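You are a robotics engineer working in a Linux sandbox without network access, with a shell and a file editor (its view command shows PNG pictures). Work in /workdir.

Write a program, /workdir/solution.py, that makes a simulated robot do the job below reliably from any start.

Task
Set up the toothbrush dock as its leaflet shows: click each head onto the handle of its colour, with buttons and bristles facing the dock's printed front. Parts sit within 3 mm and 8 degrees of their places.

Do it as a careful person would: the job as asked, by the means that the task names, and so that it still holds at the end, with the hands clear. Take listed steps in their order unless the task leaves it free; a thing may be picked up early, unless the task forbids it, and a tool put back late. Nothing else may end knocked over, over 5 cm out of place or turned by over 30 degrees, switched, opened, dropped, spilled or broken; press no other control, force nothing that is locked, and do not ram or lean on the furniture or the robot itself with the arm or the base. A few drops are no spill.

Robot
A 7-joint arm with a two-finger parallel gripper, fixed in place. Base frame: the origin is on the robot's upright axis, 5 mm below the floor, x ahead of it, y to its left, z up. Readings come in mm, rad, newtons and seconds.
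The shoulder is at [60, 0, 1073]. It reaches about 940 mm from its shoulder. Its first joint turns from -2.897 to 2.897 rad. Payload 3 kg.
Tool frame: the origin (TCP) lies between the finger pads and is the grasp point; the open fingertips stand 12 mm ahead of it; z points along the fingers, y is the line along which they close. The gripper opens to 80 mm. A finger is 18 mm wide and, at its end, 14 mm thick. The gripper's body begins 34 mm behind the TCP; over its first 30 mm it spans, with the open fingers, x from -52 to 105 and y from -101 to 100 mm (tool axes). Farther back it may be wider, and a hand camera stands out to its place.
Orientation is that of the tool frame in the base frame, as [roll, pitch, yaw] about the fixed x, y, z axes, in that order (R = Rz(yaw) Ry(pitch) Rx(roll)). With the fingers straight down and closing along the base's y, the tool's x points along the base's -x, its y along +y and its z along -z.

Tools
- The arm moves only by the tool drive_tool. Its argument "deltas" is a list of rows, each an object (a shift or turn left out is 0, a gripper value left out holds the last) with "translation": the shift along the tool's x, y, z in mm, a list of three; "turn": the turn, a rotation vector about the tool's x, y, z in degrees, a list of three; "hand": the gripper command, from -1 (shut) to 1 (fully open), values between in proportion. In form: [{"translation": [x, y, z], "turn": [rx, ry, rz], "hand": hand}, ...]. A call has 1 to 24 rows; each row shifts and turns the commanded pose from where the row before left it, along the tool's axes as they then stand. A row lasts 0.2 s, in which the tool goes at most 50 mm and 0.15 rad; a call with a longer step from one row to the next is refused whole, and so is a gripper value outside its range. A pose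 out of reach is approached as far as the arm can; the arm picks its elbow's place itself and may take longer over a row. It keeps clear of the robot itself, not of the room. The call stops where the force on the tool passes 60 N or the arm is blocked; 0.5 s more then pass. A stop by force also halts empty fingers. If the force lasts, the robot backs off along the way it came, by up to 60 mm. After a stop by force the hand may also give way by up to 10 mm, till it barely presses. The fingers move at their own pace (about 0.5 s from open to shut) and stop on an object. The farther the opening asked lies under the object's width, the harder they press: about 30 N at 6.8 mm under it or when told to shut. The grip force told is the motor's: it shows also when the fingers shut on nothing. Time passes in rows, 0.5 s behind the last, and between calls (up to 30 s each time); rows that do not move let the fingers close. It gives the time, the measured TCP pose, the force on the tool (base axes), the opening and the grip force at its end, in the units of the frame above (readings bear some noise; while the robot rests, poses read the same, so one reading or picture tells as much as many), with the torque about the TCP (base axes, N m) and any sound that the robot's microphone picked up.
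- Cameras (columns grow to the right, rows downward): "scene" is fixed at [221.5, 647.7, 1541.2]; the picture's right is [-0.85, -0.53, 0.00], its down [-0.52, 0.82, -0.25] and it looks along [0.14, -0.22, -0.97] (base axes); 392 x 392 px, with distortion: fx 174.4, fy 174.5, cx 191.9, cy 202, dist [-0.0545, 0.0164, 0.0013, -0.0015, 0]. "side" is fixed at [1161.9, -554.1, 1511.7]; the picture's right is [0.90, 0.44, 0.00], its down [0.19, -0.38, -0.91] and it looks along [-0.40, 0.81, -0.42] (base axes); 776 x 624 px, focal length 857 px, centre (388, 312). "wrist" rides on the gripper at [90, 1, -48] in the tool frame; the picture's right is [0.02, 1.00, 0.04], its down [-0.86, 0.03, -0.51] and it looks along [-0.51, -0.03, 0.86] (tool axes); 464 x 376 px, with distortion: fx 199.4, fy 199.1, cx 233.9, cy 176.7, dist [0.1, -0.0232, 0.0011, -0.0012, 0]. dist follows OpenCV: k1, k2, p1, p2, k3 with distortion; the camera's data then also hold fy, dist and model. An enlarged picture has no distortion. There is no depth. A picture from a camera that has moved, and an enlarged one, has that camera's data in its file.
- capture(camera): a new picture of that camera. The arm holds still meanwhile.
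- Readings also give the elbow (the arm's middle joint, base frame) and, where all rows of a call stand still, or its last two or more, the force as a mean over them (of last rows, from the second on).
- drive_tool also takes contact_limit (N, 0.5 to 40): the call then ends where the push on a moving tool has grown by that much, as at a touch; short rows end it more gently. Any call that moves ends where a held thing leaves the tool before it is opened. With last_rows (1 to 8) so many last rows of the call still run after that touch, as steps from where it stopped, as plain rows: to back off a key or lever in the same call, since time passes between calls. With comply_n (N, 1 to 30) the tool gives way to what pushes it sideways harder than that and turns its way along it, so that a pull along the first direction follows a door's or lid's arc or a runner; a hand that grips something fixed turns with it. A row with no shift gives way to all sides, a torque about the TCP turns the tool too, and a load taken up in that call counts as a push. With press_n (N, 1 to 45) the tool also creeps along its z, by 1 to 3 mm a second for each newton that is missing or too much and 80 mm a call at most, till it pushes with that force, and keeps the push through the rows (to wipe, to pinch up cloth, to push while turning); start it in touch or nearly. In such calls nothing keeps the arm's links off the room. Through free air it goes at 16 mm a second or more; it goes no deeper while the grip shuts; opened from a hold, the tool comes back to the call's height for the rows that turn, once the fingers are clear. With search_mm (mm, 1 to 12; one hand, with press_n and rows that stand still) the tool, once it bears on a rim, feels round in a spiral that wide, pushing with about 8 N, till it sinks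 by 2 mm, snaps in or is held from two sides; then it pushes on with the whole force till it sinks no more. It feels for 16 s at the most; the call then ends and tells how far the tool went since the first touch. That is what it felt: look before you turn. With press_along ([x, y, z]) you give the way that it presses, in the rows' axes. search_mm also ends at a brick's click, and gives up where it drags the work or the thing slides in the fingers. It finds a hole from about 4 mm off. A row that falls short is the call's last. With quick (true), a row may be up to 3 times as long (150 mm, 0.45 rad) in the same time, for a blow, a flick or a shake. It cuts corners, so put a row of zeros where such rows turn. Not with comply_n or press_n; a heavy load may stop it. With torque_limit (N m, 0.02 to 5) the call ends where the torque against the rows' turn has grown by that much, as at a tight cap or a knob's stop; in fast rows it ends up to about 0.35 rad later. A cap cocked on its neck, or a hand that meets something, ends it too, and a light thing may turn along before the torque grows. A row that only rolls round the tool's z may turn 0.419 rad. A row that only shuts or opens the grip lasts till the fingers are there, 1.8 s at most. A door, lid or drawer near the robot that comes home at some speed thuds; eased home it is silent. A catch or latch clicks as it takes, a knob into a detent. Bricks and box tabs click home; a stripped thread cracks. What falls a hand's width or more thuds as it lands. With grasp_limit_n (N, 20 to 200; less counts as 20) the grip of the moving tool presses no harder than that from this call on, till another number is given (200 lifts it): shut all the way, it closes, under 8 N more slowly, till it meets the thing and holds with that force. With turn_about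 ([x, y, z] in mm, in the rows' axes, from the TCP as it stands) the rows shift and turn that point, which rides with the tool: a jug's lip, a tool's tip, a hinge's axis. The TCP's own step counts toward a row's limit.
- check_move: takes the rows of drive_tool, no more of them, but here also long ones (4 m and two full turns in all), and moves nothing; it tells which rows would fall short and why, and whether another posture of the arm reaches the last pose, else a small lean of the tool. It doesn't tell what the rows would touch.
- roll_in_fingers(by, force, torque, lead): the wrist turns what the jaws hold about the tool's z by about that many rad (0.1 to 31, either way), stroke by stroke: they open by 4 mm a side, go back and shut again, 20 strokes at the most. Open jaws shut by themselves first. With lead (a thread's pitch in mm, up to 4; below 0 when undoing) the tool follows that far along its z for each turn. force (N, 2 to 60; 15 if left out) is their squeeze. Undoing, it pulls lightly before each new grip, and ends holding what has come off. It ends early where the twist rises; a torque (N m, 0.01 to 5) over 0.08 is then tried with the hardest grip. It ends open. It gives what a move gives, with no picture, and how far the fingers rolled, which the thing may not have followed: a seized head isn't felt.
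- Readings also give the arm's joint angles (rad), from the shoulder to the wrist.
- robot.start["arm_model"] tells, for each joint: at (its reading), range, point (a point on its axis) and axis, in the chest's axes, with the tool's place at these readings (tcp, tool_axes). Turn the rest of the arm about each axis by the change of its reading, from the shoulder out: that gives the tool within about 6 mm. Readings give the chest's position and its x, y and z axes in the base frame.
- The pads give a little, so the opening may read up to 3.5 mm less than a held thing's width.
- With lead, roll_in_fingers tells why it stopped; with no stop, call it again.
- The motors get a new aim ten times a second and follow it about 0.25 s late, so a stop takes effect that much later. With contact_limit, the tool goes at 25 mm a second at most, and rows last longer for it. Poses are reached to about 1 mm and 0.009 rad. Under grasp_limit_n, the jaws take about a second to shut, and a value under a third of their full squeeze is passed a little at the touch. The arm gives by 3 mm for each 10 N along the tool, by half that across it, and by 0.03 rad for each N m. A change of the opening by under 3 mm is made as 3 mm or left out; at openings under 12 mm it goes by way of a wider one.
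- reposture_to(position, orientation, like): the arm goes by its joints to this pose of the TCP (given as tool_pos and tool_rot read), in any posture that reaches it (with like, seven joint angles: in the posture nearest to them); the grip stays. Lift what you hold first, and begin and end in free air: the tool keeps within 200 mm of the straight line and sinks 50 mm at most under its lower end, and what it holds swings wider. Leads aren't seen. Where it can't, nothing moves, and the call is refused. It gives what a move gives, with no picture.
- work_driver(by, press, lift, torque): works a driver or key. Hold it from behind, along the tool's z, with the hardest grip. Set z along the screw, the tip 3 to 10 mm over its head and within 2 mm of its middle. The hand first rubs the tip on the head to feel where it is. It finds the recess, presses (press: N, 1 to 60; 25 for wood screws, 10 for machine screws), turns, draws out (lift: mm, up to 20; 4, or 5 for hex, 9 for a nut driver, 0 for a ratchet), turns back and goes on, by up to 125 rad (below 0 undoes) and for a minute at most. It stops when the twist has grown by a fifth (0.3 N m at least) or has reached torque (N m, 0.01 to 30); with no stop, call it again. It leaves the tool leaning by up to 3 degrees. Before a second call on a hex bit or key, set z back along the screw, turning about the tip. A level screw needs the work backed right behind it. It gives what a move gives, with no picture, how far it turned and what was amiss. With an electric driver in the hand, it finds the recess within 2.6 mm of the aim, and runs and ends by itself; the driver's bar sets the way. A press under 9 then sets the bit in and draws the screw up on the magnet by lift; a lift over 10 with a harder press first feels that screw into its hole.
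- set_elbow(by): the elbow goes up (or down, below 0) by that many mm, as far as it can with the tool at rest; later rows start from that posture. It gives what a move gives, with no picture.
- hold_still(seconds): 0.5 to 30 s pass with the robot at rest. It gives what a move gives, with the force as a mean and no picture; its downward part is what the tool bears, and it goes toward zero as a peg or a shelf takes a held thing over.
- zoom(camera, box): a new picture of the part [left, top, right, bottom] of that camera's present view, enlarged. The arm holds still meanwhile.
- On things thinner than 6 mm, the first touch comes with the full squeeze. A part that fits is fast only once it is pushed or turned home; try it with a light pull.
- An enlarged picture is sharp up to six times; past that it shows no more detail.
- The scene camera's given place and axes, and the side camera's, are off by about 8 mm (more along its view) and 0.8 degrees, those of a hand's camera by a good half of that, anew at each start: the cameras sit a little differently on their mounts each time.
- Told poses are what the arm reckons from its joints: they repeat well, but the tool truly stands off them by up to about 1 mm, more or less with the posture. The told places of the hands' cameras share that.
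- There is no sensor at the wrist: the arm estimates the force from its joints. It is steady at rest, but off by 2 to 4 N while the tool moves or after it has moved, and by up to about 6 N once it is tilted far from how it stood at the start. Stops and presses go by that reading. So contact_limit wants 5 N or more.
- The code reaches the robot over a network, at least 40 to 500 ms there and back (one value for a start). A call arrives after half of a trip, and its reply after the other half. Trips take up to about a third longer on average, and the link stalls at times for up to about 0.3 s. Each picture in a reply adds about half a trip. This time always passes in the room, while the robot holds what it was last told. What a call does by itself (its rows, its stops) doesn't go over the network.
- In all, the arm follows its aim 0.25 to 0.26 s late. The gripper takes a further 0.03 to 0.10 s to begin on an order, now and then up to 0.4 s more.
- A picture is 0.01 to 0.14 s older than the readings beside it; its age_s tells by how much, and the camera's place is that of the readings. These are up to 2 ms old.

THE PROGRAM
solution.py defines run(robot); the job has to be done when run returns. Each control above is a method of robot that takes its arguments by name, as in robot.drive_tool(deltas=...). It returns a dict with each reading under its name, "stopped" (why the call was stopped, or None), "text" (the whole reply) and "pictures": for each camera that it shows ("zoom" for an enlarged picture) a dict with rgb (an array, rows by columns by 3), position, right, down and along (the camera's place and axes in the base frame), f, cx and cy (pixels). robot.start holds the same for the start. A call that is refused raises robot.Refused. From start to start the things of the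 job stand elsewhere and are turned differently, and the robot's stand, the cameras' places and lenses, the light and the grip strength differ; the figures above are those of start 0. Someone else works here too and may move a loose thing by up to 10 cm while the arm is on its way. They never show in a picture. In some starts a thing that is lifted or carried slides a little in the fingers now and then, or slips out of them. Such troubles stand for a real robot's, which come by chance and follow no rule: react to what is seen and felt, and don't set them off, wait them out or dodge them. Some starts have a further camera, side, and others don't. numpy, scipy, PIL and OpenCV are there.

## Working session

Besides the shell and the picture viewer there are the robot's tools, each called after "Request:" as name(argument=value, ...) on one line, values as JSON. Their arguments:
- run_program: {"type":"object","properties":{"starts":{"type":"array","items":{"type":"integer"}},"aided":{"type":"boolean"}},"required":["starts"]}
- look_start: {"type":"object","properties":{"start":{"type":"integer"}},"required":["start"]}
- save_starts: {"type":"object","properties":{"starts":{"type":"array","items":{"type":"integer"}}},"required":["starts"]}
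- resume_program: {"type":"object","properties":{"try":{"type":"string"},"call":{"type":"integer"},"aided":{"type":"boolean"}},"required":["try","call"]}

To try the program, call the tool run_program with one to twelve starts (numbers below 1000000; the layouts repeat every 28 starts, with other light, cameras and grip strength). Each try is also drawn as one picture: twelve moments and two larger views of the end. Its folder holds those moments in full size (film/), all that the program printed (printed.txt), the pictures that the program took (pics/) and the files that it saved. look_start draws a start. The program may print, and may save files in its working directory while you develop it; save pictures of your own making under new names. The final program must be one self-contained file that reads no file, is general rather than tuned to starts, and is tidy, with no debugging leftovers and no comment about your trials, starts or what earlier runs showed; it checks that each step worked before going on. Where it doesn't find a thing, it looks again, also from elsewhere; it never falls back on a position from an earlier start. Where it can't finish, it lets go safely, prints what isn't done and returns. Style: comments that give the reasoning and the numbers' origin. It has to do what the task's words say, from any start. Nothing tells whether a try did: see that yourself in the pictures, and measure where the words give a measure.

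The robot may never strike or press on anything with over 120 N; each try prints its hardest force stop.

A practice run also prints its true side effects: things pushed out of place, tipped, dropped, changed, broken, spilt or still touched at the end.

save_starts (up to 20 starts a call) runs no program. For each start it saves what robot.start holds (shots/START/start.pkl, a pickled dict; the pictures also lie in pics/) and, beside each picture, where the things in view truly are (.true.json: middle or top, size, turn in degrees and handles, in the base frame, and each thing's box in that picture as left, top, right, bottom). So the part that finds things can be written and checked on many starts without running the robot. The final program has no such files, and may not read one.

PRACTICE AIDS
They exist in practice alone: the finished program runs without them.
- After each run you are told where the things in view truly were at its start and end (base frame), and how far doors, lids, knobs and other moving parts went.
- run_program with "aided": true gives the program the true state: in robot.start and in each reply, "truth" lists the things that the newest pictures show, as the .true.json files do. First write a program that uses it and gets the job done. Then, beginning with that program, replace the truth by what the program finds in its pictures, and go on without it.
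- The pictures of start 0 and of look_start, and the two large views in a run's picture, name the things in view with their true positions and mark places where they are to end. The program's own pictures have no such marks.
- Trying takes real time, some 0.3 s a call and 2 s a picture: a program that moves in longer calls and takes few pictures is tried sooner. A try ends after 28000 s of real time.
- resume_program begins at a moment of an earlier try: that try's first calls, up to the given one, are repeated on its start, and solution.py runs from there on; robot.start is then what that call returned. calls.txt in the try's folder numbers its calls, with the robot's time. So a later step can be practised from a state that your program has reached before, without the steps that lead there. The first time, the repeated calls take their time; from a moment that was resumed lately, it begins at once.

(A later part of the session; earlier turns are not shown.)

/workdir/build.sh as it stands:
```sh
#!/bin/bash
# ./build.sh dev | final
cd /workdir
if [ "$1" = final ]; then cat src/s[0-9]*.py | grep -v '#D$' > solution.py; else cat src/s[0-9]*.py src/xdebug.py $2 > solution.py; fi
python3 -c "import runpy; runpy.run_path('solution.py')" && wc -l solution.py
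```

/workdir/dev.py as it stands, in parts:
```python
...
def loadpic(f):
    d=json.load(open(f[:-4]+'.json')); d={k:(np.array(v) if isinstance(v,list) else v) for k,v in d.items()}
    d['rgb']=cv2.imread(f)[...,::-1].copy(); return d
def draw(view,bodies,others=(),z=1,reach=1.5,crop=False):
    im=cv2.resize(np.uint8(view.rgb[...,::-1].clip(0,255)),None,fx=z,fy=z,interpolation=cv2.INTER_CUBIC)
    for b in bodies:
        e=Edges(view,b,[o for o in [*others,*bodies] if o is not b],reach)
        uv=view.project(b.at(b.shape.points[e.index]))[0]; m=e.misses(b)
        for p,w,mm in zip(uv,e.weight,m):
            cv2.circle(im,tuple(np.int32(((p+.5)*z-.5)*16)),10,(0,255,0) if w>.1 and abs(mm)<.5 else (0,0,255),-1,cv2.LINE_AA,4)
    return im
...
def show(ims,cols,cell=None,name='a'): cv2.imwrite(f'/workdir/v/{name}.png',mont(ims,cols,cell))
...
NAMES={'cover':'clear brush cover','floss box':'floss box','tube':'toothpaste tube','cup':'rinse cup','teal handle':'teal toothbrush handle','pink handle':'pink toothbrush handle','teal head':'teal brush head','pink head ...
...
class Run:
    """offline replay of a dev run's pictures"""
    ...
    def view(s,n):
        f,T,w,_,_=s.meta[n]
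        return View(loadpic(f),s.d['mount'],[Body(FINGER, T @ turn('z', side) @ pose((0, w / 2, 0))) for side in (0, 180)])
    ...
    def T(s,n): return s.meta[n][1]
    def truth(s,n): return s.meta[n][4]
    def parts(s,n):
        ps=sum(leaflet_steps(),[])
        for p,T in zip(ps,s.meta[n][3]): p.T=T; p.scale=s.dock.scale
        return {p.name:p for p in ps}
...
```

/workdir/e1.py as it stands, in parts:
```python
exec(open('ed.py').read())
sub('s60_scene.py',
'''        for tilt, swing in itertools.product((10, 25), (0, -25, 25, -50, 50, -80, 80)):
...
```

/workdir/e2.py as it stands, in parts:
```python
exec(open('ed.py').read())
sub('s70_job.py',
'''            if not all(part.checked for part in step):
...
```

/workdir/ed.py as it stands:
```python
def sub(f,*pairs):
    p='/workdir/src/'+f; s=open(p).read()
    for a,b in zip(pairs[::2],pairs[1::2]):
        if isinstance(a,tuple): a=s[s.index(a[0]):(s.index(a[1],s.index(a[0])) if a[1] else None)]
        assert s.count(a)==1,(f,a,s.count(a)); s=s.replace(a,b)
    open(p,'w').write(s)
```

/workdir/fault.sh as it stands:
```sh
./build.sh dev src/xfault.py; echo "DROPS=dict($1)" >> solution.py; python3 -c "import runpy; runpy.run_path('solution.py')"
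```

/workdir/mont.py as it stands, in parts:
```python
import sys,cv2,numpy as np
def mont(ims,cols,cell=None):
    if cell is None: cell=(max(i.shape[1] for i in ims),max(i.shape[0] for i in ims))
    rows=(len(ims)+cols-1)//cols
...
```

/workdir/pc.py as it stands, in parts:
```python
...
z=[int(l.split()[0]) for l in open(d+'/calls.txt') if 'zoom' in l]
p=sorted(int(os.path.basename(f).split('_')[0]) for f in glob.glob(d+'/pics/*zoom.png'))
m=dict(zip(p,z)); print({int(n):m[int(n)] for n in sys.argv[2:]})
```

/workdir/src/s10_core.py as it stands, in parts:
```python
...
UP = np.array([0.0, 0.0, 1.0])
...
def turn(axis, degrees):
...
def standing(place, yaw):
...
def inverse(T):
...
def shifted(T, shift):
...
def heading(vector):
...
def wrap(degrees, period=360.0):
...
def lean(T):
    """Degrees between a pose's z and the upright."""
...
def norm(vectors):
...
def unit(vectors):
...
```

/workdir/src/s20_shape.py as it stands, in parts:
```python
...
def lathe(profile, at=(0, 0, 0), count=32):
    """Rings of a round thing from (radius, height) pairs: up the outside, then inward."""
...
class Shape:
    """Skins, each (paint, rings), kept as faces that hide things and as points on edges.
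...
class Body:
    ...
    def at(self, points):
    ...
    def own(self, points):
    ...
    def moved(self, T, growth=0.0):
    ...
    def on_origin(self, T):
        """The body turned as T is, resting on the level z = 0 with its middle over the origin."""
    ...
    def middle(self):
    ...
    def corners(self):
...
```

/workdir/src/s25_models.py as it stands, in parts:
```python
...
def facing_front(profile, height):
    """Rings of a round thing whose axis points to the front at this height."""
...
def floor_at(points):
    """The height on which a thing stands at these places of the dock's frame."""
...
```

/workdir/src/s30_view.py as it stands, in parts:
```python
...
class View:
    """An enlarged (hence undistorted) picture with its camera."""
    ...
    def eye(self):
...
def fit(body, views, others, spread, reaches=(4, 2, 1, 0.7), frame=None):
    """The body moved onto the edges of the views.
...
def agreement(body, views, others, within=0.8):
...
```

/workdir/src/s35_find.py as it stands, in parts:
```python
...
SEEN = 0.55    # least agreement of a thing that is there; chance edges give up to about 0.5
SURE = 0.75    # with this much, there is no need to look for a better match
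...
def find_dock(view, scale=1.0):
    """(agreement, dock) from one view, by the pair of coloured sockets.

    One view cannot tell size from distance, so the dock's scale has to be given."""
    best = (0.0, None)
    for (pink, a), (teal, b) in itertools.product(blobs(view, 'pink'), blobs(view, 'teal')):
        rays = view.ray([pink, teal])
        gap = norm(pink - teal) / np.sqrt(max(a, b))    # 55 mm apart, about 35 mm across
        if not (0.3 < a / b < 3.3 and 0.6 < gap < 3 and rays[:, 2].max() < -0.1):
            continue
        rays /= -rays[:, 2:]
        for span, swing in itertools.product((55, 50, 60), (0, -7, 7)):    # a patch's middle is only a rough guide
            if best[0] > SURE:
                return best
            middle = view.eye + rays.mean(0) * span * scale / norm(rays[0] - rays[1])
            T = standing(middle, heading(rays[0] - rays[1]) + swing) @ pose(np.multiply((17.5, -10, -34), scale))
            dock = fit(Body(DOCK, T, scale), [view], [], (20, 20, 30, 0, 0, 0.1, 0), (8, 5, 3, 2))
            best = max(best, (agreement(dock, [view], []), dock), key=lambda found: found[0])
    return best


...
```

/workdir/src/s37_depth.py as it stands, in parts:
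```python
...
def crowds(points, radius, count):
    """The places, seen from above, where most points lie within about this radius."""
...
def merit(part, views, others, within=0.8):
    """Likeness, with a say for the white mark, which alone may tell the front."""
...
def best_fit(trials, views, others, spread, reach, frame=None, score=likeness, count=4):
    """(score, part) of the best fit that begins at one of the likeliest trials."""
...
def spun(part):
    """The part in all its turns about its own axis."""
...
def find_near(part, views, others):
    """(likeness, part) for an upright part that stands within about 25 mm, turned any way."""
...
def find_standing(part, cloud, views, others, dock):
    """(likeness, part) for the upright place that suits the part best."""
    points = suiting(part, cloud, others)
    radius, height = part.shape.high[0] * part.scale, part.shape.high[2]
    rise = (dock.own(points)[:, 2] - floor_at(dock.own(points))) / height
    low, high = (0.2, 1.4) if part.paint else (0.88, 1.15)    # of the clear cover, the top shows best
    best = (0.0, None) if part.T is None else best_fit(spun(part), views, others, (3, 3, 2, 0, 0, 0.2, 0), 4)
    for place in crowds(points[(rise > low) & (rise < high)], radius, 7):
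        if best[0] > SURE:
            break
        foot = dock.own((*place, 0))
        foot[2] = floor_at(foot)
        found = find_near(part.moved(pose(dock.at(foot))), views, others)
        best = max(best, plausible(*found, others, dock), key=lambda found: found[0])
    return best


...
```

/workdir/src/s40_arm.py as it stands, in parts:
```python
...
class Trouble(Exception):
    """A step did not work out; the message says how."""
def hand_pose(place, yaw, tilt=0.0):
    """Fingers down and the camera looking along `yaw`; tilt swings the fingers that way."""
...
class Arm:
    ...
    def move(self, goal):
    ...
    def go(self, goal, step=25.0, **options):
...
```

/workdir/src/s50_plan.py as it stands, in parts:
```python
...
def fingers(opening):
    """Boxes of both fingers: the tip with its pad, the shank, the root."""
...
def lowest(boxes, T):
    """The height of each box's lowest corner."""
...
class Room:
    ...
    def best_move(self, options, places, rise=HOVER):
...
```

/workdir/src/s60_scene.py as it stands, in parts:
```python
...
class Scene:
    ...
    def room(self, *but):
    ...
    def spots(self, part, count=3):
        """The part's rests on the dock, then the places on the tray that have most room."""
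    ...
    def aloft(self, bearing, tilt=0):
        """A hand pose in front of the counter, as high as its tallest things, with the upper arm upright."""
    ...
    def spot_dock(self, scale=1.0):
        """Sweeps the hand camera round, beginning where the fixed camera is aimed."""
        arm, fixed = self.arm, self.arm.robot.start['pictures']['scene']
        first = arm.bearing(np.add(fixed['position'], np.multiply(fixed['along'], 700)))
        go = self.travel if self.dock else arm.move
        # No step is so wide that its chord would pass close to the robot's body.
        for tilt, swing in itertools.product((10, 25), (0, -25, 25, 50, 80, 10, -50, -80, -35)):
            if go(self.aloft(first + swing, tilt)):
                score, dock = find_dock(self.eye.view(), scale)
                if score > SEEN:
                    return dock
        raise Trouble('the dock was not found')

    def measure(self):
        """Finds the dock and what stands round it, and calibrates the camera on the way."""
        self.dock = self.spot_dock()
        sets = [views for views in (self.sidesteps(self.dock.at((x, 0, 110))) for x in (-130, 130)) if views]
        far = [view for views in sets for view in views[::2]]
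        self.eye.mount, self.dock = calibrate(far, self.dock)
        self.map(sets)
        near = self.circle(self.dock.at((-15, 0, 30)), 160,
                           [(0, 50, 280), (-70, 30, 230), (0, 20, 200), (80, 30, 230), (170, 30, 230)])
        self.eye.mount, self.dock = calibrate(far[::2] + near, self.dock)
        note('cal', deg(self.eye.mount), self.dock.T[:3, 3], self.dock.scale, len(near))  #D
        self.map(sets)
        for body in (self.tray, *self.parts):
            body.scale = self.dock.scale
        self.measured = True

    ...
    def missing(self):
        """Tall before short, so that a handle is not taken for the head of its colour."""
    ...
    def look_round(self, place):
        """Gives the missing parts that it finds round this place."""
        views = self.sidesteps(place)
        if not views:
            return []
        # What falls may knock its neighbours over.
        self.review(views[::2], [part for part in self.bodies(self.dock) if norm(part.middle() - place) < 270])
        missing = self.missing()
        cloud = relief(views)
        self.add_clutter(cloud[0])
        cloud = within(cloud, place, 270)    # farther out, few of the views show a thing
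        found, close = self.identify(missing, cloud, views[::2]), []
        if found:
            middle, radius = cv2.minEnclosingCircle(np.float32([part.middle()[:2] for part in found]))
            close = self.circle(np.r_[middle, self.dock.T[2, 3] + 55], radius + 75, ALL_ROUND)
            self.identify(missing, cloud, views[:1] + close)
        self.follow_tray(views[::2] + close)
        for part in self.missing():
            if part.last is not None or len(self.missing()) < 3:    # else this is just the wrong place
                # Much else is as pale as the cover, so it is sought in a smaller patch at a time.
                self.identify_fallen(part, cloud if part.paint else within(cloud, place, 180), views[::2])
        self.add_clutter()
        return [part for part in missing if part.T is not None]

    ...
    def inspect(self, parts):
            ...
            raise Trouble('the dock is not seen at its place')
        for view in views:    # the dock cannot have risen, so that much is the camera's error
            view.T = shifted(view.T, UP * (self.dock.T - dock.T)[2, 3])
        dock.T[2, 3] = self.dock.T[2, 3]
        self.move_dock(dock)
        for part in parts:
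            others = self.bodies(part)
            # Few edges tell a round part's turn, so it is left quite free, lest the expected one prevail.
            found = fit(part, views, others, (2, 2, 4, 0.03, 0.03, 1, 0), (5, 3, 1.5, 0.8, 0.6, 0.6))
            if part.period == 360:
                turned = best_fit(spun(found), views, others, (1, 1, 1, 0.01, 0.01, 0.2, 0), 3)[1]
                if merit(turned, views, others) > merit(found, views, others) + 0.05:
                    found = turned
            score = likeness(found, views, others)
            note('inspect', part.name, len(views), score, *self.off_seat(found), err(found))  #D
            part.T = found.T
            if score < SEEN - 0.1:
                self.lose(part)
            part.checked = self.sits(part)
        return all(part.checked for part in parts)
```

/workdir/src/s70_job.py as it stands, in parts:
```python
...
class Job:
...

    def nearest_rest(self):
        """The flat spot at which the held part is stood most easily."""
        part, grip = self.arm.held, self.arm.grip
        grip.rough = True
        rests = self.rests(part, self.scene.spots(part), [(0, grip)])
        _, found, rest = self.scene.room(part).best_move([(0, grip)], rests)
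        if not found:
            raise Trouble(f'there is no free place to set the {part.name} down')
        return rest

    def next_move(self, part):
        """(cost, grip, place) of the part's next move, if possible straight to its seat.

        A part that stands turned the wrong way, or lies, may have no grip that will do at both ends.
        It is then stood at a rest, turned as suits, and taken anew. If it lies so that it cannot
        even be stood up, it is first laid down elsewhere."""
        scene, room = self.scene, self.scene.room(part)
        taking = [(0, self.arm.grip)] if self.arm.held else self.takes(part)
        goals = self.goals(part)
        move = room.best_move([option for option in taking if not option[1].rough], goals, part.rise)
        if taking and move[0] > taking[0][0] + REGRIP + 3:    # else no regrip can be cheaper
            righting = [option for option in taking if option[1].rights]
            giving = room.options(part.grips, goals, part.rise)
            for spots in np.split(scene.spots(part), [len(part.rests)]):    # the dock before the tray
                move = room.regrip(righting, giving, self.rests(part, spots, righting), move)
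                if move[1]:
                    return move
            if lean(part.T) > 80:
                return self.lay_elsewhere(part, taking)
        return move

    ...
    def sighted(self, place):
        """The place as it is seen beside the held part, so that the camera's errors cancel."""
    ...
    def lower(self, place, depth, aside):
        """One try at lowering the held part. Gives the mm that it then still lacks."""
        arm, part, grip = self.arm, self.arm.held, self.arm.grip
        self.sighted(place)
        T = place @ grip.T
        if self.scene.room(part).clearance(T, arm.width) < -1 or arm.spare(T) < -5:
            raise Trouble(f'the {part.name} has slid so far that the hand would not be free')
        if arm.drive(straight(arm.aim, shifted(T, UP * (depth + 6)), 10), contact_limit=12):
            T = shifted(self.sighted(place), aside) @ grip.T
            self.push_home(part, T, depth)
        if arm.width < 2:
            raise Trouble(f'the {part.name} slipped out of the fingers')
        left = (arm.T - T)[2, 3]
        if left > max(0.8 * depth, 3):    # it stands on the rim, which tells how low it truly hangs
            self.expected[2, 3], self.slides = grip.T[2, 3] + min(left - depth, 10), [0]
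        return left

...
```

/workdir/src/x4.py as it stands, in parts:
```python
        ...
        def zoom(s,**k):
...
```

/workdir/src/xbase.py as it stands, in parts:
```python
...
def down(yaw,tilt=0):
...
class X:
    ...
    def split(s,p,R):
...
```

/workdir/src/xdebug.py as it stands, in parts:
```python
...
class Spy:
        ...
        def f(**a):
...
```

View /workdir/v/a.png

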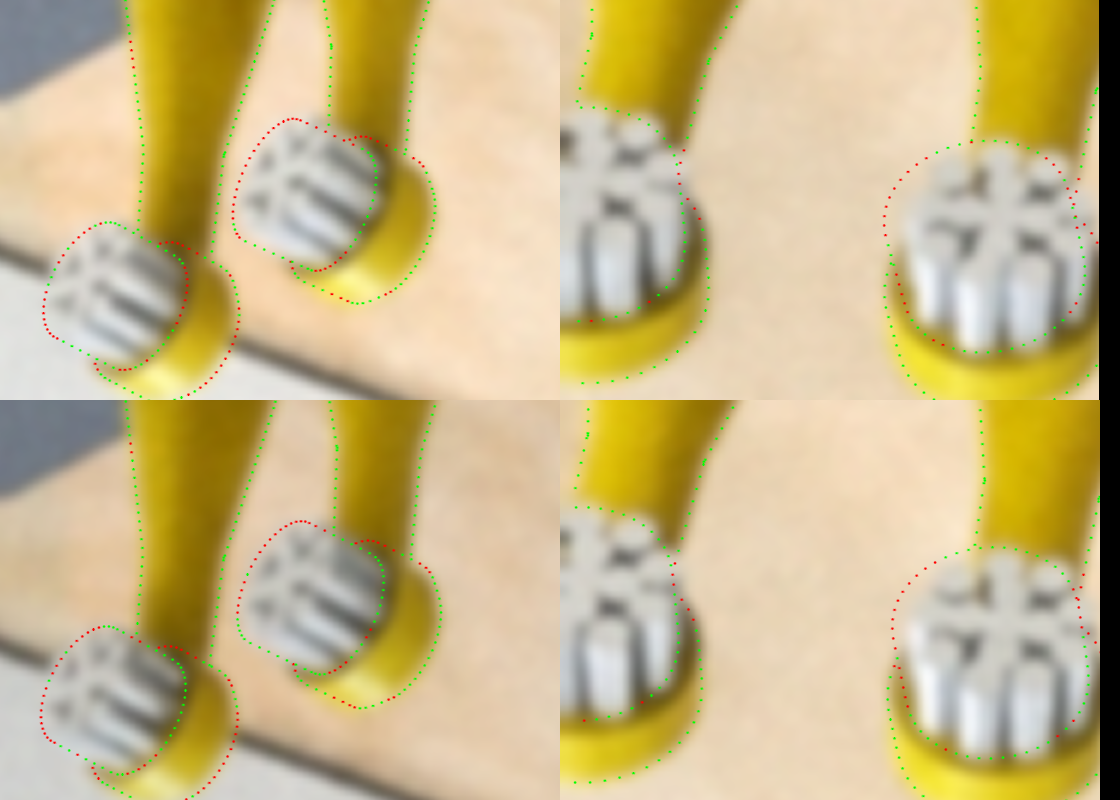

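```bash
cd /workdir && cat > t5a.py <<'E'
exec(open('dev.py').read())
import re,collections
note=lambda *a:0
S=[]
for d in sorted(glob.glob('runs/03[012357]_*')):
    try: r=Run(d[5:])
    except Exception: continue
    for l in open(r.dir+'/log.txt'):
        m=re.match(r'(\d+) inspect ([a-z ]+) 2 ',l)
        if not m or 'yellow' not in m[2]: continue
        n=int(m[1]); ns=[k for k in r.ns if k<=n][-2:]; views=[r.view(k) for k in ns]; P=r.parts(n); p=P[m[2]]
        bodies=[b for b in P.values() if b.T is not None]
        dock=fit(r.dock,views,bodies,(2,2,2,0,0,.005,0),(3,1.5,.8))
        c=[t for t in r.truth(n) if t['name']==NAMES.get(p.name,'yellow brush head')]
        t=min(c,key=lambda t:norm(t['centre']-p.middle()))
        if norm(t['centre']-p.middle())<5: S.append((d[5:],n,m[2],(r.dock.T-dock.T)[2,3],t['yaw']))
pickle.dump(S,open('bench/yaw.pkl','wb')); print(len(S))
E
python3 t5a.py; cat > t5.py <<'E'
exec(open('dev.py').read())
import re,collections
note=lambda *a:0
R=collections.defaultdict(list); runs={}
def shape2(paint,b):
    return Shape(
        (paint, lathe([(0, 0), (6.9, 0), (7, 24), (3.6, 42), (3.2, 55)])),
        (paint, facing_front([(0, -3.5), (5.3, -3.5), (6.5, -2), (6.5, 2.7), (0, 2.7)], 60)),
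        (b, facing_front([(5.4, 2.7), (5.4, 9.3), (0, 9.3)], 60)),spacing=1)
NB=shape2('yellow','unused')
for name,n,pn,dz,yaw in pickle.load(open('bench/yaw.pkl','rb')):
    r=runs.get(name) or runs.setdefault(name,Run(name))
    views=[r.view(k) for k in [k for k in r.ns if k<=n][-2:]]; P=r.parts(n); p=P[pn]
    for v in views: v.T=shifted(v.T,UP*dz)
    others=[b for b in P.values() if b.T is not None and b is not p and 'yellow' in b.name]
    for off in (-8,0,8):
        q=p.moved(standing(p.T[:3,3],yaw+off))
        out=lambda k,f:R[(k,off)].append(wrap(heading(f.T[:3,0])-yaw,180))
        a=fit(q,views,others,(2,2,4,.03,.03,.1,0),(5,3,1.5,.8))
        out('p.4',fit(q,views,others,(2,2,4,.03,.03,.4,0),(5,3,1.5,.8,.6,.6)))
        out('two',fit(a,views,others,(1,1,1,.02,.02,.4,0),(1.2,.8,.6,.5)))
        b=a.moved(a.T); b.shape=NB
        out('nb',fit(b,views,others,(1,1,1,.02,.02,.6,0),(1.2,.8,.5,.4)))
        fs=[fit(a.moved(a.T@turn('z',y)),views,others,(1,1,1,.02,.02,.4,0),(.8,.6,.4)) for y in (-8,0,8)]
        out('multi',max(fs,key=lambda f:agreement(f,views,others,.3)))
for k in sorted(R,key=str): v=np.array(R[k]); print(k,len(v),v.mean().round(1),v.std().round(1),np.sort(v)[[0,1,-2,-1]].round(1))
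E
time python3 t5.py
```

```text
58
('multi', -8) 58 0.6 1.8 [-5.6 -5.4  2.9  3.2]
('multi', 0) 58 1.1 1.8 [-6.2 -4.4  3.9  4. ]
('multi', 8) 58 1.8 1.2 [-1.5 -1.4  4.2  4.4]
('nb', -8) 58 1.0 4.8 [-7.7 -5.  11.2 13. ]
('nb', 0) 58 1.8 3.2 [-5.8 -3.6  9.4 10.7]
('nb', 8) 58 5.4 4.1 [-1.4 -1.  12.8 13.3]
('p.4', -8) 58 0.5 2.1 [-5.9 -5.5  3.4  3.6]
('p.4', 0) 58 1.6 1.3 [-2.4 -2.   4.   4.3]
('p.4', 8) 58 2.5 1.4 [-1.5 -0.8  5.2  5.8]
('two', -8) 58 0.3 2.0 [-6.3 -5.3  2.9  3.5]
('two', 0) 58 1.7 1.2 [-2.1 -1.4  4.2  4.4]
('two', 8) 58 2.7 1.4 [-1.6  0.4  6.2  6.4]
real	0m37.977s
user	0m37.961s
sys	0m0.208s
```

```bash
cd /workdir && cat > t8.py <<'E'
exec(open('dev.py').read())
for name,n,pn,dz,yaw in pickle.load(open('bench/yaw.pkl','rb')):
    if name!='037_start44': continue
    r=Run(name); views=[r.view(k) for k in [k for k in r.ns if k<=n][-2:]]; P=r.parts(n); p=P[pn]
    for v in views: v.T=shifted(v.T,UP*dz)
    others=[b for b in P.values() if b.T is not None and b is not p]+[r.dock]
    e=lambda f:(round(wrap(heading(f.T[:3,0])-yaw),1),round(merit(f,views,others),2))
    for pr in (.1,.25,.4,1):
        f=fit(p,views,others,(2,2,4,.03,.03,pr,0),(5,3,1.5,.8,.6,.6)); t=best_fit(spun(f),views,others,(1,1,1,.01,.01,.2,0),3)[1]
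        print(n,pr,e(p),e(f),e(t))
E
python3 t8.py | sed 's/np.float64//g'
```

```text
237 0.1 ((0.3), (1.23)) ((0.9), (1.21)) ((11.0), (1.23))
237 0.25 ((0.3), (1.23)) ((2.1), (1.2)) ((2.4), (1.2))
237 0.4 ((0.3), (1.23)) ((1.9), (1.2)) ((13.8), (1.2))
237 1 ((0.3), (1.23)) ((1.5), (1.19)) ((13.5), (1.21))
341 0.1 ((0.3), (0.39)) ((0.4), (1.21)) ((9.5), (1.25))
341 0.25 ((0.3), (0.39)) ((0.5), (1.2)) ((9.8), (1.26))
341 0.4 ((0.3), (0.39)) ((0.5), (1.2)) ((9.4), (1.25))
341 1 ((0.3), (0.39)) ((0.5), (1.2)) ((9.9), (1.25))
382 0.1 ((1.0), (0.37)) ((1.1), (1.23)) ((6.8), (1.28))
382 0.25 ((1.0), (0.37)) ((1.1), (1.23)) ((6.8), (1.28))
382 0.4 ((1.0), (0.37)) ((1.1), (1.23)) ((6.8), (1.28))
382 1 ((1.0), (0.37)) ((1.1), (1.23)) ((7.4), (1.28))
422 0.1 ((-0.6), (1.07)) ((-0.1), (1.24)) ((5.6), (1.27))
422 0.25 ((-0.6), (1.07)) ((0.3), (1.25)) ((5.7), (1.27))
422 0.4 ((-0.6), (1.07)) ((0.9), (1.26)) ((6.9), (1.27))
422 1 ((-0.6), (1.07)) ((2.8), (1.25)) ((7.0), (1.27))
```

```bash
cd /workdir && python3 - <<'E'
exec(open('ed.py').read())
sub('s60_scene.py',"(2, 2, 4, 0.03, 0.03, 1, 0)","(2, 2, 4, 0.03, 0.03, 0.4, 0)",
"""                if merit(turned, views, others) > merit(found, views, others) + 0.05:
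""","""                if merit(turned, views, others) > merit(found, views, others) + 0.12:    # pale stone may add 0.06
""",
("                score, dock = find_dock(self.eye.view(), scale)","        raise Trouble('the dock was not found')"),
"""                score, dock = find_dock(self.eye.view(), scale)
                if score > SEEN and self.is_solid(dock):
                    return dock
""",
"""    def measure(self):
""",'''    def is_solid(self, dock):
        """Whether it keeps its place in a second view, as the leaflet's small pictures of it would not."""
        self.arm.move(shifted(self.arm.aim, UP * 60))
        views = [self.eye.view()]
        return agreement(fit(dock, views, [], (3, 3, 3, 0, 0, 0.01, 0)), views, []) > SEEN - 0.05

    def measure(self):
''',
"""            if part.last is not None or len(self.missing()) < 3:    # else this is just the wrong place
""","""            # One that was never seen more likely stands elsewhere, as long as others are missing or turning up.
            if part.last is not None or (len(self.missing()) < 3 and not found):
""")
sub('s35_find.py',"""        rays /= -rays[:, 2:]
""","""        if 55 / norm(rays[0] - rays[1]) > 1100:    # small print, or far out of reach
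            continue
        rays /= -rays[:, 2:]
""")
sub('s37_depth.py',("    for place in crowds(points[(rise > low)","        found = find_near(part.moved"),
"""    feet = [dock.own((*place, 0)) for place in crowds(points[(rise > low) & (rise < high)], radius, 7)]
    feet = [(*foot[:2], floor_at(foot)) for foot in feet]
    if part.last is not None and norm((dock.own(part.last) - part.seat)[:2]) < 15:    # it may have dropped right in
        feet.insert(0, part.seat)
    for foot in feet:
        if best[0] > SURE:
            break
""")
sub('s70_job.py',("    def nearest_rest(self):","    def next_move"),'''    def nearest_rest(self):
        """The flat spot at which the held part is stood most easily, or else laid with the fingers down."""
        part, grip = self.arm.held, self.arm.grip
        grip.rough = True
        laid = part.on_origin(hand_pose((0, 0, 0), 0) @ inverse(grip.T)).T
        laid = shifted(laid, UP * max(4 - lowest(fingers(grip.opening), laid @ grip.T).min(), 0))
        for attitude in (np.eye(4), laid):
            rests = self.rests(part, self.scene.spots(part, 8), [(0, grip)], attitude)
            _, found, rest = self.scene.room(part).best_move([(0, grip)], rests)
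            if found:
                return rest
        raise Trouble(f'there is no free place to set the {part.name} down')

''',
"""        self.sighted(place)
        T = place @ grip.T
""","""        if lean(place) < 45:    # laid down, it may as well lie as the fingers happen to hold it
            self.sighted(place)
        T = place @ grip.T
""",
"""            T = shifted(self.sighted(place), aside) @ grip.T
""","""            T = shifted(self.sighted(place), aside) @ grip.T if lean(place) < 45 else T
""")
E
cat > t9.py <<'E'
exec(open('dev.py').read())
for d in sorted(glob.glob('runs/0[23]*')):
    fs=sorted(glob.glob(d+'/pics/*zoom.png'),key=lambda f:int(os.path.basename(f).split('_')[0]))
    if len(fs)<100: continue
    o=[]
    for f in fs[:6]:
        v=View(loadpic(f)); s,k=find_dock(v)
        if k: r=unit(k.at([(10,10,34),(-45,10,34)])-v.eye)
        o.append(f'{s:.2f}'+(f'/{norm(k.middle()-v.eye):.0f}/{55/norm(r[0]-r[1]):.0f}' if k else ''))
        if s>SEEN: break
    print(d[5:].replace('start',''),*o,end=' | ')
E
python3 t9.py
```

```text
025_29 0.81/455/457 | 025_32 0.74/503/518 | 026_30 0.72/496/500 | 026_33 0.81/471/470 | 026_36 0.77/622/679 | 026_38 0.76/528/529 | 027_56 0.74/552/562 | 027_59 0.77/494/547 | 027_62 0.83/471/470 | 027_63 0.81/498/507 | 028_29 0.81/455/457 | 028_34 0.72/477/477 | 028_68 0.80/541/571 | 028_92 0.26/421/407 0.78/544/550 | 028_94 0.73/521/521 | 028_97 0.00 0.00 0.00 0.00 0.54/475/475 0.58/438/450 | 029_34 0.72/477/477 | 030_34 0.72/477/477 | 030_57 0.88/456/460 | 030_60 0.74/512/531 | 030_65 0.76/536/544 | 031_58 0.76/498/518 | 031_84 0.80/611/683 | 031_87 0.24/460/448 0.60/470/505 | 031_88 0.75/539/570 | 031_89 0.73/461/462 | 031_91 0.00 0.00 0.67/575/599 | 031_93 0.83/506/507 | 031_95 0.80/499/506 | 032_58 0.76/498/518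 | 032_59 0.77/494/547 | 032_88 0.73/539/570 | 032_89 0.73/461/462 | 033_113 0.80/464/462 | 033_116 0.75/510/531 | 033_120 0.70/544/548 | 033_124 0.80/542/543 | 033_125 0.84/441/451 | 033_89 0.73/461/462 | 033_91 0.00 0.00 0.67/575/599 | 033_93 0.83/506/507 | 034_14 0.73/472/475 | 034_15 0.73/515/593 | 034_16 0.66/470/480 | 034_17 0.70/560/633 | 035_14 0.74/472/474 | 035_42 0.74/465/472 | 037_44 0.78/461/459 | 037_70 0.75/478/486 | 
```

```bash
cd /workdir && python3 - <<'E'
exec(open('ed.py').read())
sub('s60_scene.py',("        # No step is so wide","    def measure(self)"),
'''        best = (SEEN, None)
        # No step is so wide that its chord would pass close to the robot's body.
        for tilt, swing in itertools.product((10, 25), (0, -25, 25, 50, 80, 10, -50, -80, -35)):
            if best[0] < SEEN + 0.1 and go(self.aloft(first + swing, tilt)):    # a weak match may be chance
                best = max(best, find_dock(self.eye.view(), scale), key=lambda found: found[0])
        if not best[1]:
            raise Trouble('the dock was not found')
        return best[1]

''')
sub('s35_find.py',"> 1100:    # small print, or far out of reach","> 900:    # out of reach, or one of the leaflet's small pictures of it")
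E
./build.sh dev; python3 - <<'E'
exec(open('/workdir/dev.py').read())
ims=[]
for d,k in (('028_start97',range(6)),('031_start87',range(2))):
    fs=sorted(glob.glob('/workdir/runs/'+d+'/pics/*zoom.png'),key=lambda f:int(os.path.basename(f).split('_')[0]))
    for i in k:
        v=View(loadpic(fs[i])); s,b=find_dock(v); ims.append(draw(v,[b] if b else []))
show(ims,4,(380,308))
E
```

```text
2138 solution.py
```

View /workdir/v/a.png

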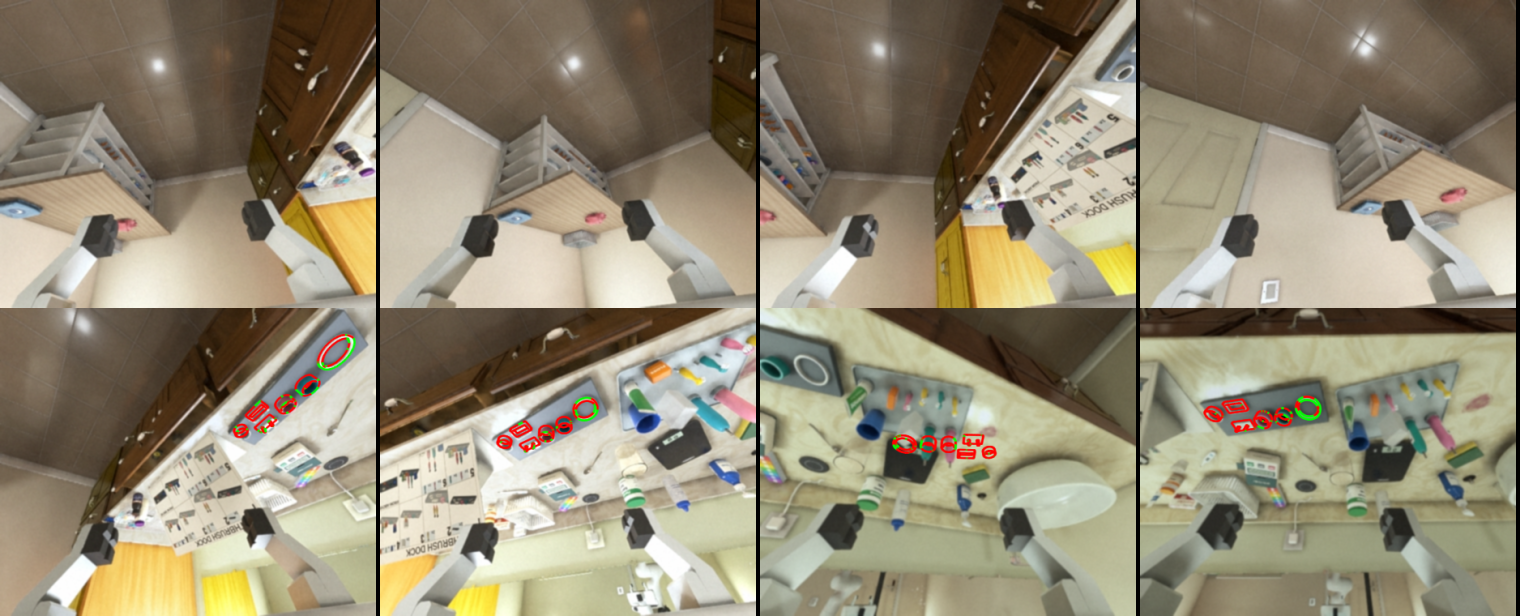

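```bash
cd /workdir && python3 - <<'E'
exec(open('ed.py').read())
sub('s60_scene.py',("            if best[0] < SEEN + 0.1 and go(","        if not best[1]:"),
'''            if best[0] < SEEN + 0.1 and go(self.aloft(first + swing, tilt)):    # a weak match may be chance
                matches = [find_dock(self.eye.view(), scale)]
                if matches[0][1]:    # the whole field may be too coarse to be sure
                    matches.append(find_dock(self.eye.view(matches[0][1].corners()), scale))
                note('spot', *[match[0] for match in matches])  #D
                best = max(best, *matches, key=lambda found: found[0])
''')
E
bash fault.sh "head=1,cover=-1,tube=-1,box=-1,cup=-1,handle=0"
```

```text
2189 solution.py
```

Request:
run_program(starts=[43,97,45,72], aided=true)

```text
start 43: the program ran to its end; ended at 2650 s after 1172 calls; force stops 0; side effects: none; picture: runs/038_start43/film.png
truly, at the start (base frame, mm): toothbrush dock middle [611.0, 191.0, 841.0], turned -44.0 degrees; teal toothbrush handle middle [384.0, 537.0, 894.0], turned 50.0 degrees; pink toothbrush handle middle [333.0, 573.0, 894.0], turned -58.0 degrees; yellow brush head middle [376.0, 412.0, 855.0], turned -101.0 degrees; yellow brush head middle [290.0, 494.0, 855.0], turned 150.0 degrees; clear brush cover middle [433.0, 485.0, 863.0], turned 38.0 degrees; floss box middle [404.0, 388.0, 844.0], turned -92.0 degrees; toothpaste tube middle [459.0, 368.0, 878.0], turned -54.0 degrees; rinse cup middle [483.0, 435.0, 858.0], turned -114.0 degrees; teal brush head middle [304.0, 450.0, 855.0], turned 39.0 degrees; pink brush head middle [358.0, 448.0, 855.0], turned -58.0 degrees; toothbrush tray middle [392.0, 472.0, 828.0], turned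 -35.0 degrees; sponge middle [358.0, 795.0, 834.0]
truly, at the end (base frame, mm): toothbrush dock middle [611.0, 191.0, 841.0], turned -44.0 degrees; teal toothbrush handle middle [586.0, 229.0, 910.0], turned -46.0 degrees; pink toothbrush handle middle [624.0, 190.0, 910.0], turned -44.0 degrees; yellow brush head middle [673.0, 162.0, 879.0], turned -45.0 degrees; yellow brush head middle [690.0, 146.0, 879.0], turned -45.0 degrees; clear brush cover middle [440.0, 453.0, 863.0], turned 106.0 degrees; floss box middle [525.0, 455.0, 844.0], turned -104.0 degrees; toothpaste tube middle [406.0, 402.0, 878.0], turned -151.0 degrees; rinse cup middle [306.0, 520.0, 858.0], turned 7.0 degrees; teal brush head middle [585.0, 228.0, 993.0], turned -45.0 degrees; pink brush head middle [702.0, 222.0, 825.0], turned -158.0 degrees; printer power key middle [807.0, 237.0, 862.0], slid to -0.0 (shut 0.0, open 2.0); next name key middle [840.0, 241.0, 862.0], slid to -0.0 (shut 0.0, open 2.0); print key middle [874.0, 245.0, 862.0], slid to -0.0 (shut 0.0, open 2.0); tape cover middle [828.0, 339.0, 862.0], turned to -0.0 degrees (shut 0.0, open 115.0); label printer middle [851.0, 299.0, 840.0], turned 7.0 degrees
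truly, parts that move: printer power key slides from 0 (shut) to 2 (open) mm: -0 at the start, -0 to -0 on the way, -0 at the end; next name key slides from 0 (shut) to 2 (open) mm: -0 at the start, -0 to -0 on the way, -0 at the end; left drawer slides from 0 (shut) to 340 (open) mm: 0 at the start, 0 to 0 on the way, 0 at the end; print key slides from 0 (shut) to 2 (open) mm: -0 at the start, -0 to -0 on the way, -0 at the end; tape cover turns from 0 (shut) to 115 (open) degrees: -0 at the start, -0 to -0 on the way, -0 at the end; scale tare button slides from 0 (shut) to 2 (open) mm: -0 at the start, -0 to -0 on the way, -0 at the end; thermometer key slides from 0 (shut) to 2 (open) mm: -0 at the start, -0 to -0 on the way, -0 at the end
Not done: the cover has not been seen in its place.
Not done: the toothpaste tube has not been seen in its place.
Not done: the floss box has not been seen in its place.
Not done: the cup has not been seen in its place.
Not done: the pink head has not been seen in its place.

start 97: the program ran to its end; ended at 1486 s after 752 calls; force stops 0; side effects: none; picture: runs/038_start97/film.png
truly, at the start (base frame, mm): toothbrush dock middle [662.0, 174.0, 844.0], turned -42.0 degrees; teal toothbrush handle middle [482.0, 542.0, 901.0], turned 105.0 degrees; pink toothbrush handle middle [442.0, 597.0, 901.0], turned -165.0 degrees; yellow brush head middle [334.0, 550.0, 859.0], turned 180.0 degrees; yellow brush head middle [426.0, 451.0, 859.0], turned -139.0 degrees; clear brush cover middle [503.0, 473.0, 868.0], turned 10.0 degrees; floss box middle [444.0, 376.0, 847.0], turned -42.0 degrees; toothpaste tube middle [496.0, 346.0, 884.0], turned 99.0 degrees; rinse cup middle [543.0, 404.0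, 863.0], turned -163.0 degrees; teal brush head middle [393.0, 480.0, 859.0], turned -67.0 degrees; pink brush head middle [354.0, 495.0, 859.0], turned -10.0 degrees; toothbrush tray middle [466.0, 474.0, 830.0], turned -54.0 degrees; tumbler middle [707.0, 470.0, 869.0], turned -83.0 degrees
truly, at the end (base frame, mm): toothbrush dock middle [662.0, 174.0, 844.0], turned -42.0 degrees; teal toothbrush handle middle [633.0, 215.0, 918.0], turned -40.0 degrees; pink toothbrush handle middle [677.0, 175.0, 918.0], turned -40.0 degrees; yellow brush head middle [729.0, 147.0, 885.0], turned -42.0 degrees; yellow brush head middle [748.0, 130.0, 885.0], turned -42.0 degrees; clear brush cover middle [503.0, 473.0, 868.0], turned 10.0 degrees; floss box middle [444.0, 376.0, 848.0], turned -42.0 degrees; toothpaste tube middle [496.0, 346.0, 884.0], turned 99.0 degrees; rinse cup middle [543.0, 404.0, 863.0], turned -163.0 degrees; teal brush head middle [632.0, 214.0, 1007.0], turned -41.0 degrees; pink brush head middle [677.0, 175.0, 1007.0], turned -42.0 degrees; printer power key middle [895.0, 269.0, 864.0], slid to -0.0 (shut 0.0, open 2.0); next name key middle [918.0, 244.0, 864.0], slid to -0.0 (shut 0.0, open 2.0); print key middle [940.0, 219.0, 864.0], slid to -0.0 (shut 0.0, open 2.0); toothbrush dock leaflet middle [933.0, -132.0, 952.0], turned -50.0 degrees
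truly, parts that move: printer power key slides from 0 (shut) to 2 (open) mm: -0 at the start, -0 to -0 on the way, -0 at the end; next name key slides from 0 (shut) to 2 (open) mm: -0 at the start, -0 to -0 on the way, -0 at the end; left drawer slides from 0 (shut) to 340 (open) mm: 42.2 at the start, 42.2 to 42.2 on the way, 42.2 at the end; print key slides from 0 (shut) to 2 (open) mm: -0 at the start, -0 to -0 on the way, -0 at the end; scale tare button slides from 0 (shut) to 2 (open) mm: -0 at the start, -0 to -0 on the way, -0 at the end
Not done: the cover has not been seen in its place.
Not done: the toothpaste tube has not been seen in its place.
Not done: the floss box has not been seen in its place.
Not done: the cup has not been seen in its place.

start 45: the program ran to its end; ended at 1215 s after 665 calls; force stops 0; side effects: none; picture: runs/038_start45/film.png
truly, at the start (base frame, mm): toothbrush dock middle [505.0, 549.0, 844.0], turned -22.0 degrees; teal toothbrush handle middle [190.0, 780.0, 899.0], turned 66.0 degrees; pink toothbrush handle middle [133.0, 813.0, 899.0], turned -95.0 degrees; yellow brush head middle [103.0, 686.0, 859.0], turned 23.0 degrees; yellow brush head middle [144.0, 689.0, 859.0], turned -59.0 degrees; clear brush cover middle [234.0, 727.0, 867.0], turned 126.0 degrees; floss box middle [254.0, 644.0, 847.0], turned 1.0 degrees; toothpaste tube middle [281.0, 607.0, 883.0], turned 58.0 degrees; rinse cup middle [321.0, 684.0, 862.0], turned 85.0 degrees; teal brush head middle [73.0, 709.0, 859.0], turned 179.0 degrees; pink brush head middle [175.0, 659.0, 859.0], turned -114.0 degrees
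truly, at the end (base frame, mm): toothbrush dock middle [504.0, 547.0, 844.0], turned -22.0 degrees; teal toothbrush handle middle [464.0, 575.0, 916.0], turned -21.0 degrees; pink toothbrush handle middle [518.0, 553.0, 916.0], turned -24.0 degrees; yellow brush head middle [599.0, 535.0, 884.0], turned -22.0 degrees; yellow brush head middle [576.0, 544.0, 884.0], turned -21.0 degrees; clear brush cover middle [234.0, 727.0, 867.0], turned 126.0 degrees; floss box middle [254.0, 644.0, 847.0], turned 1.0 degrees; toothpaste tube middle [281.0, 607.0, 883.0], turned 58.0 degrees; rinse cup middle [321.0, 684.0, 862.0], turned 85.0 degrees; teal brush head middle [464.0, 574.0, 1004.0], turned -23.0 degrees; pink brush head middle [518.0, 552.0, 1004.0], turned -22.0 degrees; printer power key middle [642.0, 685.0, 864.0], slid to -0.0 (shut 0.0, open 2.0); next name key middle [675.0, 692.0, 864.0], slid to -0.0 (shut 0.0, open 2.0); print key middle [708.0, 700.0, 864.0], slid to -0.0 (shut 0.0, open 2.0); teaspoon middle [529.0, 733.0, 826.0], turned 60.0 degrees; toothbrush dock leaflet middle [810.0, 289.0, 952.0], turned -34.0 degrees
truly, parts that move: printer power key slides from 0 (shut) to 2 (open) mm: -0 at the start, -0 to -0 on the way, -0 at the end; next name key slides from 0 (shut) to 2 (open) mm: -0 at the start, -0 to -0 on the way, -0 at the end; left drawer slides from 0 (shut) to 340 (open) mm: 0 at the start, 0 to 0 on the way, 0 at the end; print key slides from 0 (shut) to 2 (open) mm: -0 at the start, -0 to -0 on the way, -0 at the end; scale tare button slides from 0 (shut) to 2 (open) mm: -0 at the start, -0 to -0 on the way, -0 at the end; soap dispenser pump slides from 0 (shut) to 13 (open) mm: -0 at the start, -0 to -0 on the way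, -0 at the end; thermometer key slides from 0 (shut) to 1 (open) mm: -0 at the start, -0 to -0 on the way, -0 at the end
Not done: the cover has not been seen in its place.
Not done: the toothpaste tube has not been seen in its place.
Not done: the floss box has not been seen in its place.
Not done: the cup has not been seen in its place.

start 72: the program ran to its end; ended at 1378 s after 628 calls; force stops 0; side effects: dock spare was dropped, not set down; picture: runs/038_start72/film.png
truly, at the start (base frame, mm): toothbrush dock middle [648.0, -101.0, 838.0], turned -96.0 degrees; teal toothbrush handle middle [629.0, 304.0, 891.0], turned -112.0 degrees; pink toothbrush handle middle [617.0, 365.0, 891.0], turned -147.0 degrees; yellow brush head middle [508.0, 351.0, 852.0], turned 127.0 degrees; yellow brush head middle [515.0, 271.0, 852.0], turned -91.0 degrees; clear brush cover middle [651.0, 248.0, 860.0], turned -92.0 degrees; floss box middle [534.0, 191.0, 841.0], turned 50.0 degrees; toothpaste tube middle [564.0, 132.0, 875.0], turned -132.0 degrees; rinse cup middle [660.0, 157.0, 855.0], turned -147.0 degrees; teal brush head middle [516.0, 221.0, 852.0], turned -162.0 degrees; pink brush head middle [507.0, 313.0, 852.0], turned -9.0 degrees; toothbrush tray middle [589.0, 252.0, 825.0], turned -79.0 degrees; tumbler middle [783.0, 115.0, 861.0], turned -131.0 degrees; scale tare button middle [755.0, 244.0, 834.0], slid to -0.0 (shut 0.0, open 2.0)
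truly, at the end (base frame, mm): toothbrush dock middle [648.0, -101.0, 838.0], turned -96.0 degrees; teal toothbrush handle middle [661.0, -57.0, 906.0], turned -96.0 degrees; pink toothbrush handle middle [657.0, -112.0, 906.0], turned -73.0 degrees; yellow brush head middle [662.0, -190.0, 876.0], turned -99.0 degrees; yellow brush head middle [664.0, -166.0, 876.0], turned -96.0 degrees; clear brush cover middle [651.0, 248.0, 860.0], turned -92.0 degrees; floss box middle [535.0, 191.0, 841.0], turned 50.0 degrees; toothpaste tube middle [564.0, 131.0, 875.0], turned -132.0 degrees; rinse cup middle [660.0, 158.0, 855.0], turned -147.0 degrees; teal brush head middle [661.0, -57.0, 989.0], turned -94.0 degrees; pink brush head middle [656.0, -111.0, 989.0], turned -96.0 degrees; printer power key middle [841.0, -26.0, 859.0], slid to -0.0 (shut 0.0, open 2.0); next name key middle [851.0, -58.0, 859.0], slid to -0.0 (shut 0.0, open 2.0); print key middle [861.0, -91.0, 859.0], slid to -0.0 (shut 0.0, open 2.0); tumbler middle [783.0, 115.0, 861.0], turned -131.0 degrees; teaspoon middle [814.0, 40.0, 822.0], turned 15.0 degrees
truly, parts that move: scale tare button slides from 0 (shut) to 2 (open) mm: -0 at the start, -0 to -0 on the way, -0 at the end; printer power key slides from 0 (shut) to 2 (open) mm: -0 at the start, -0 to -0 on the way, -0 at the end; next name key slides from 0 (shut) to 2 (open) mm: -0 at the start, -0 to -0 on the way, -0 at the end; print key slides from 0 (shut) to 2 (open) mm: -0 at the start, -0 to -0 on the way, -0 at the end; soap dispenser pump slides from 0 (shut) to 13 (open) mm: -0 at the start, -0 to -0 on the way, -0 at the end; tape cover turns from 0 (shut) to 115 (open) degrees: -0 at the start, -0 to -0 on the way,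 -0 at the end; left drawer slides from 0 (shut) to 340 (open) mm: 0 at the start, 0 to 0 on the way, 0 at the end
Not done: the cover has not been seen in its place.
Not done: the toothpaste tube has not been seen in its place.
Not done: the floss box has not been seen in its place.
Not done: the cup has not been seen in its place.
Not done: the pink head was not heard to click.
```

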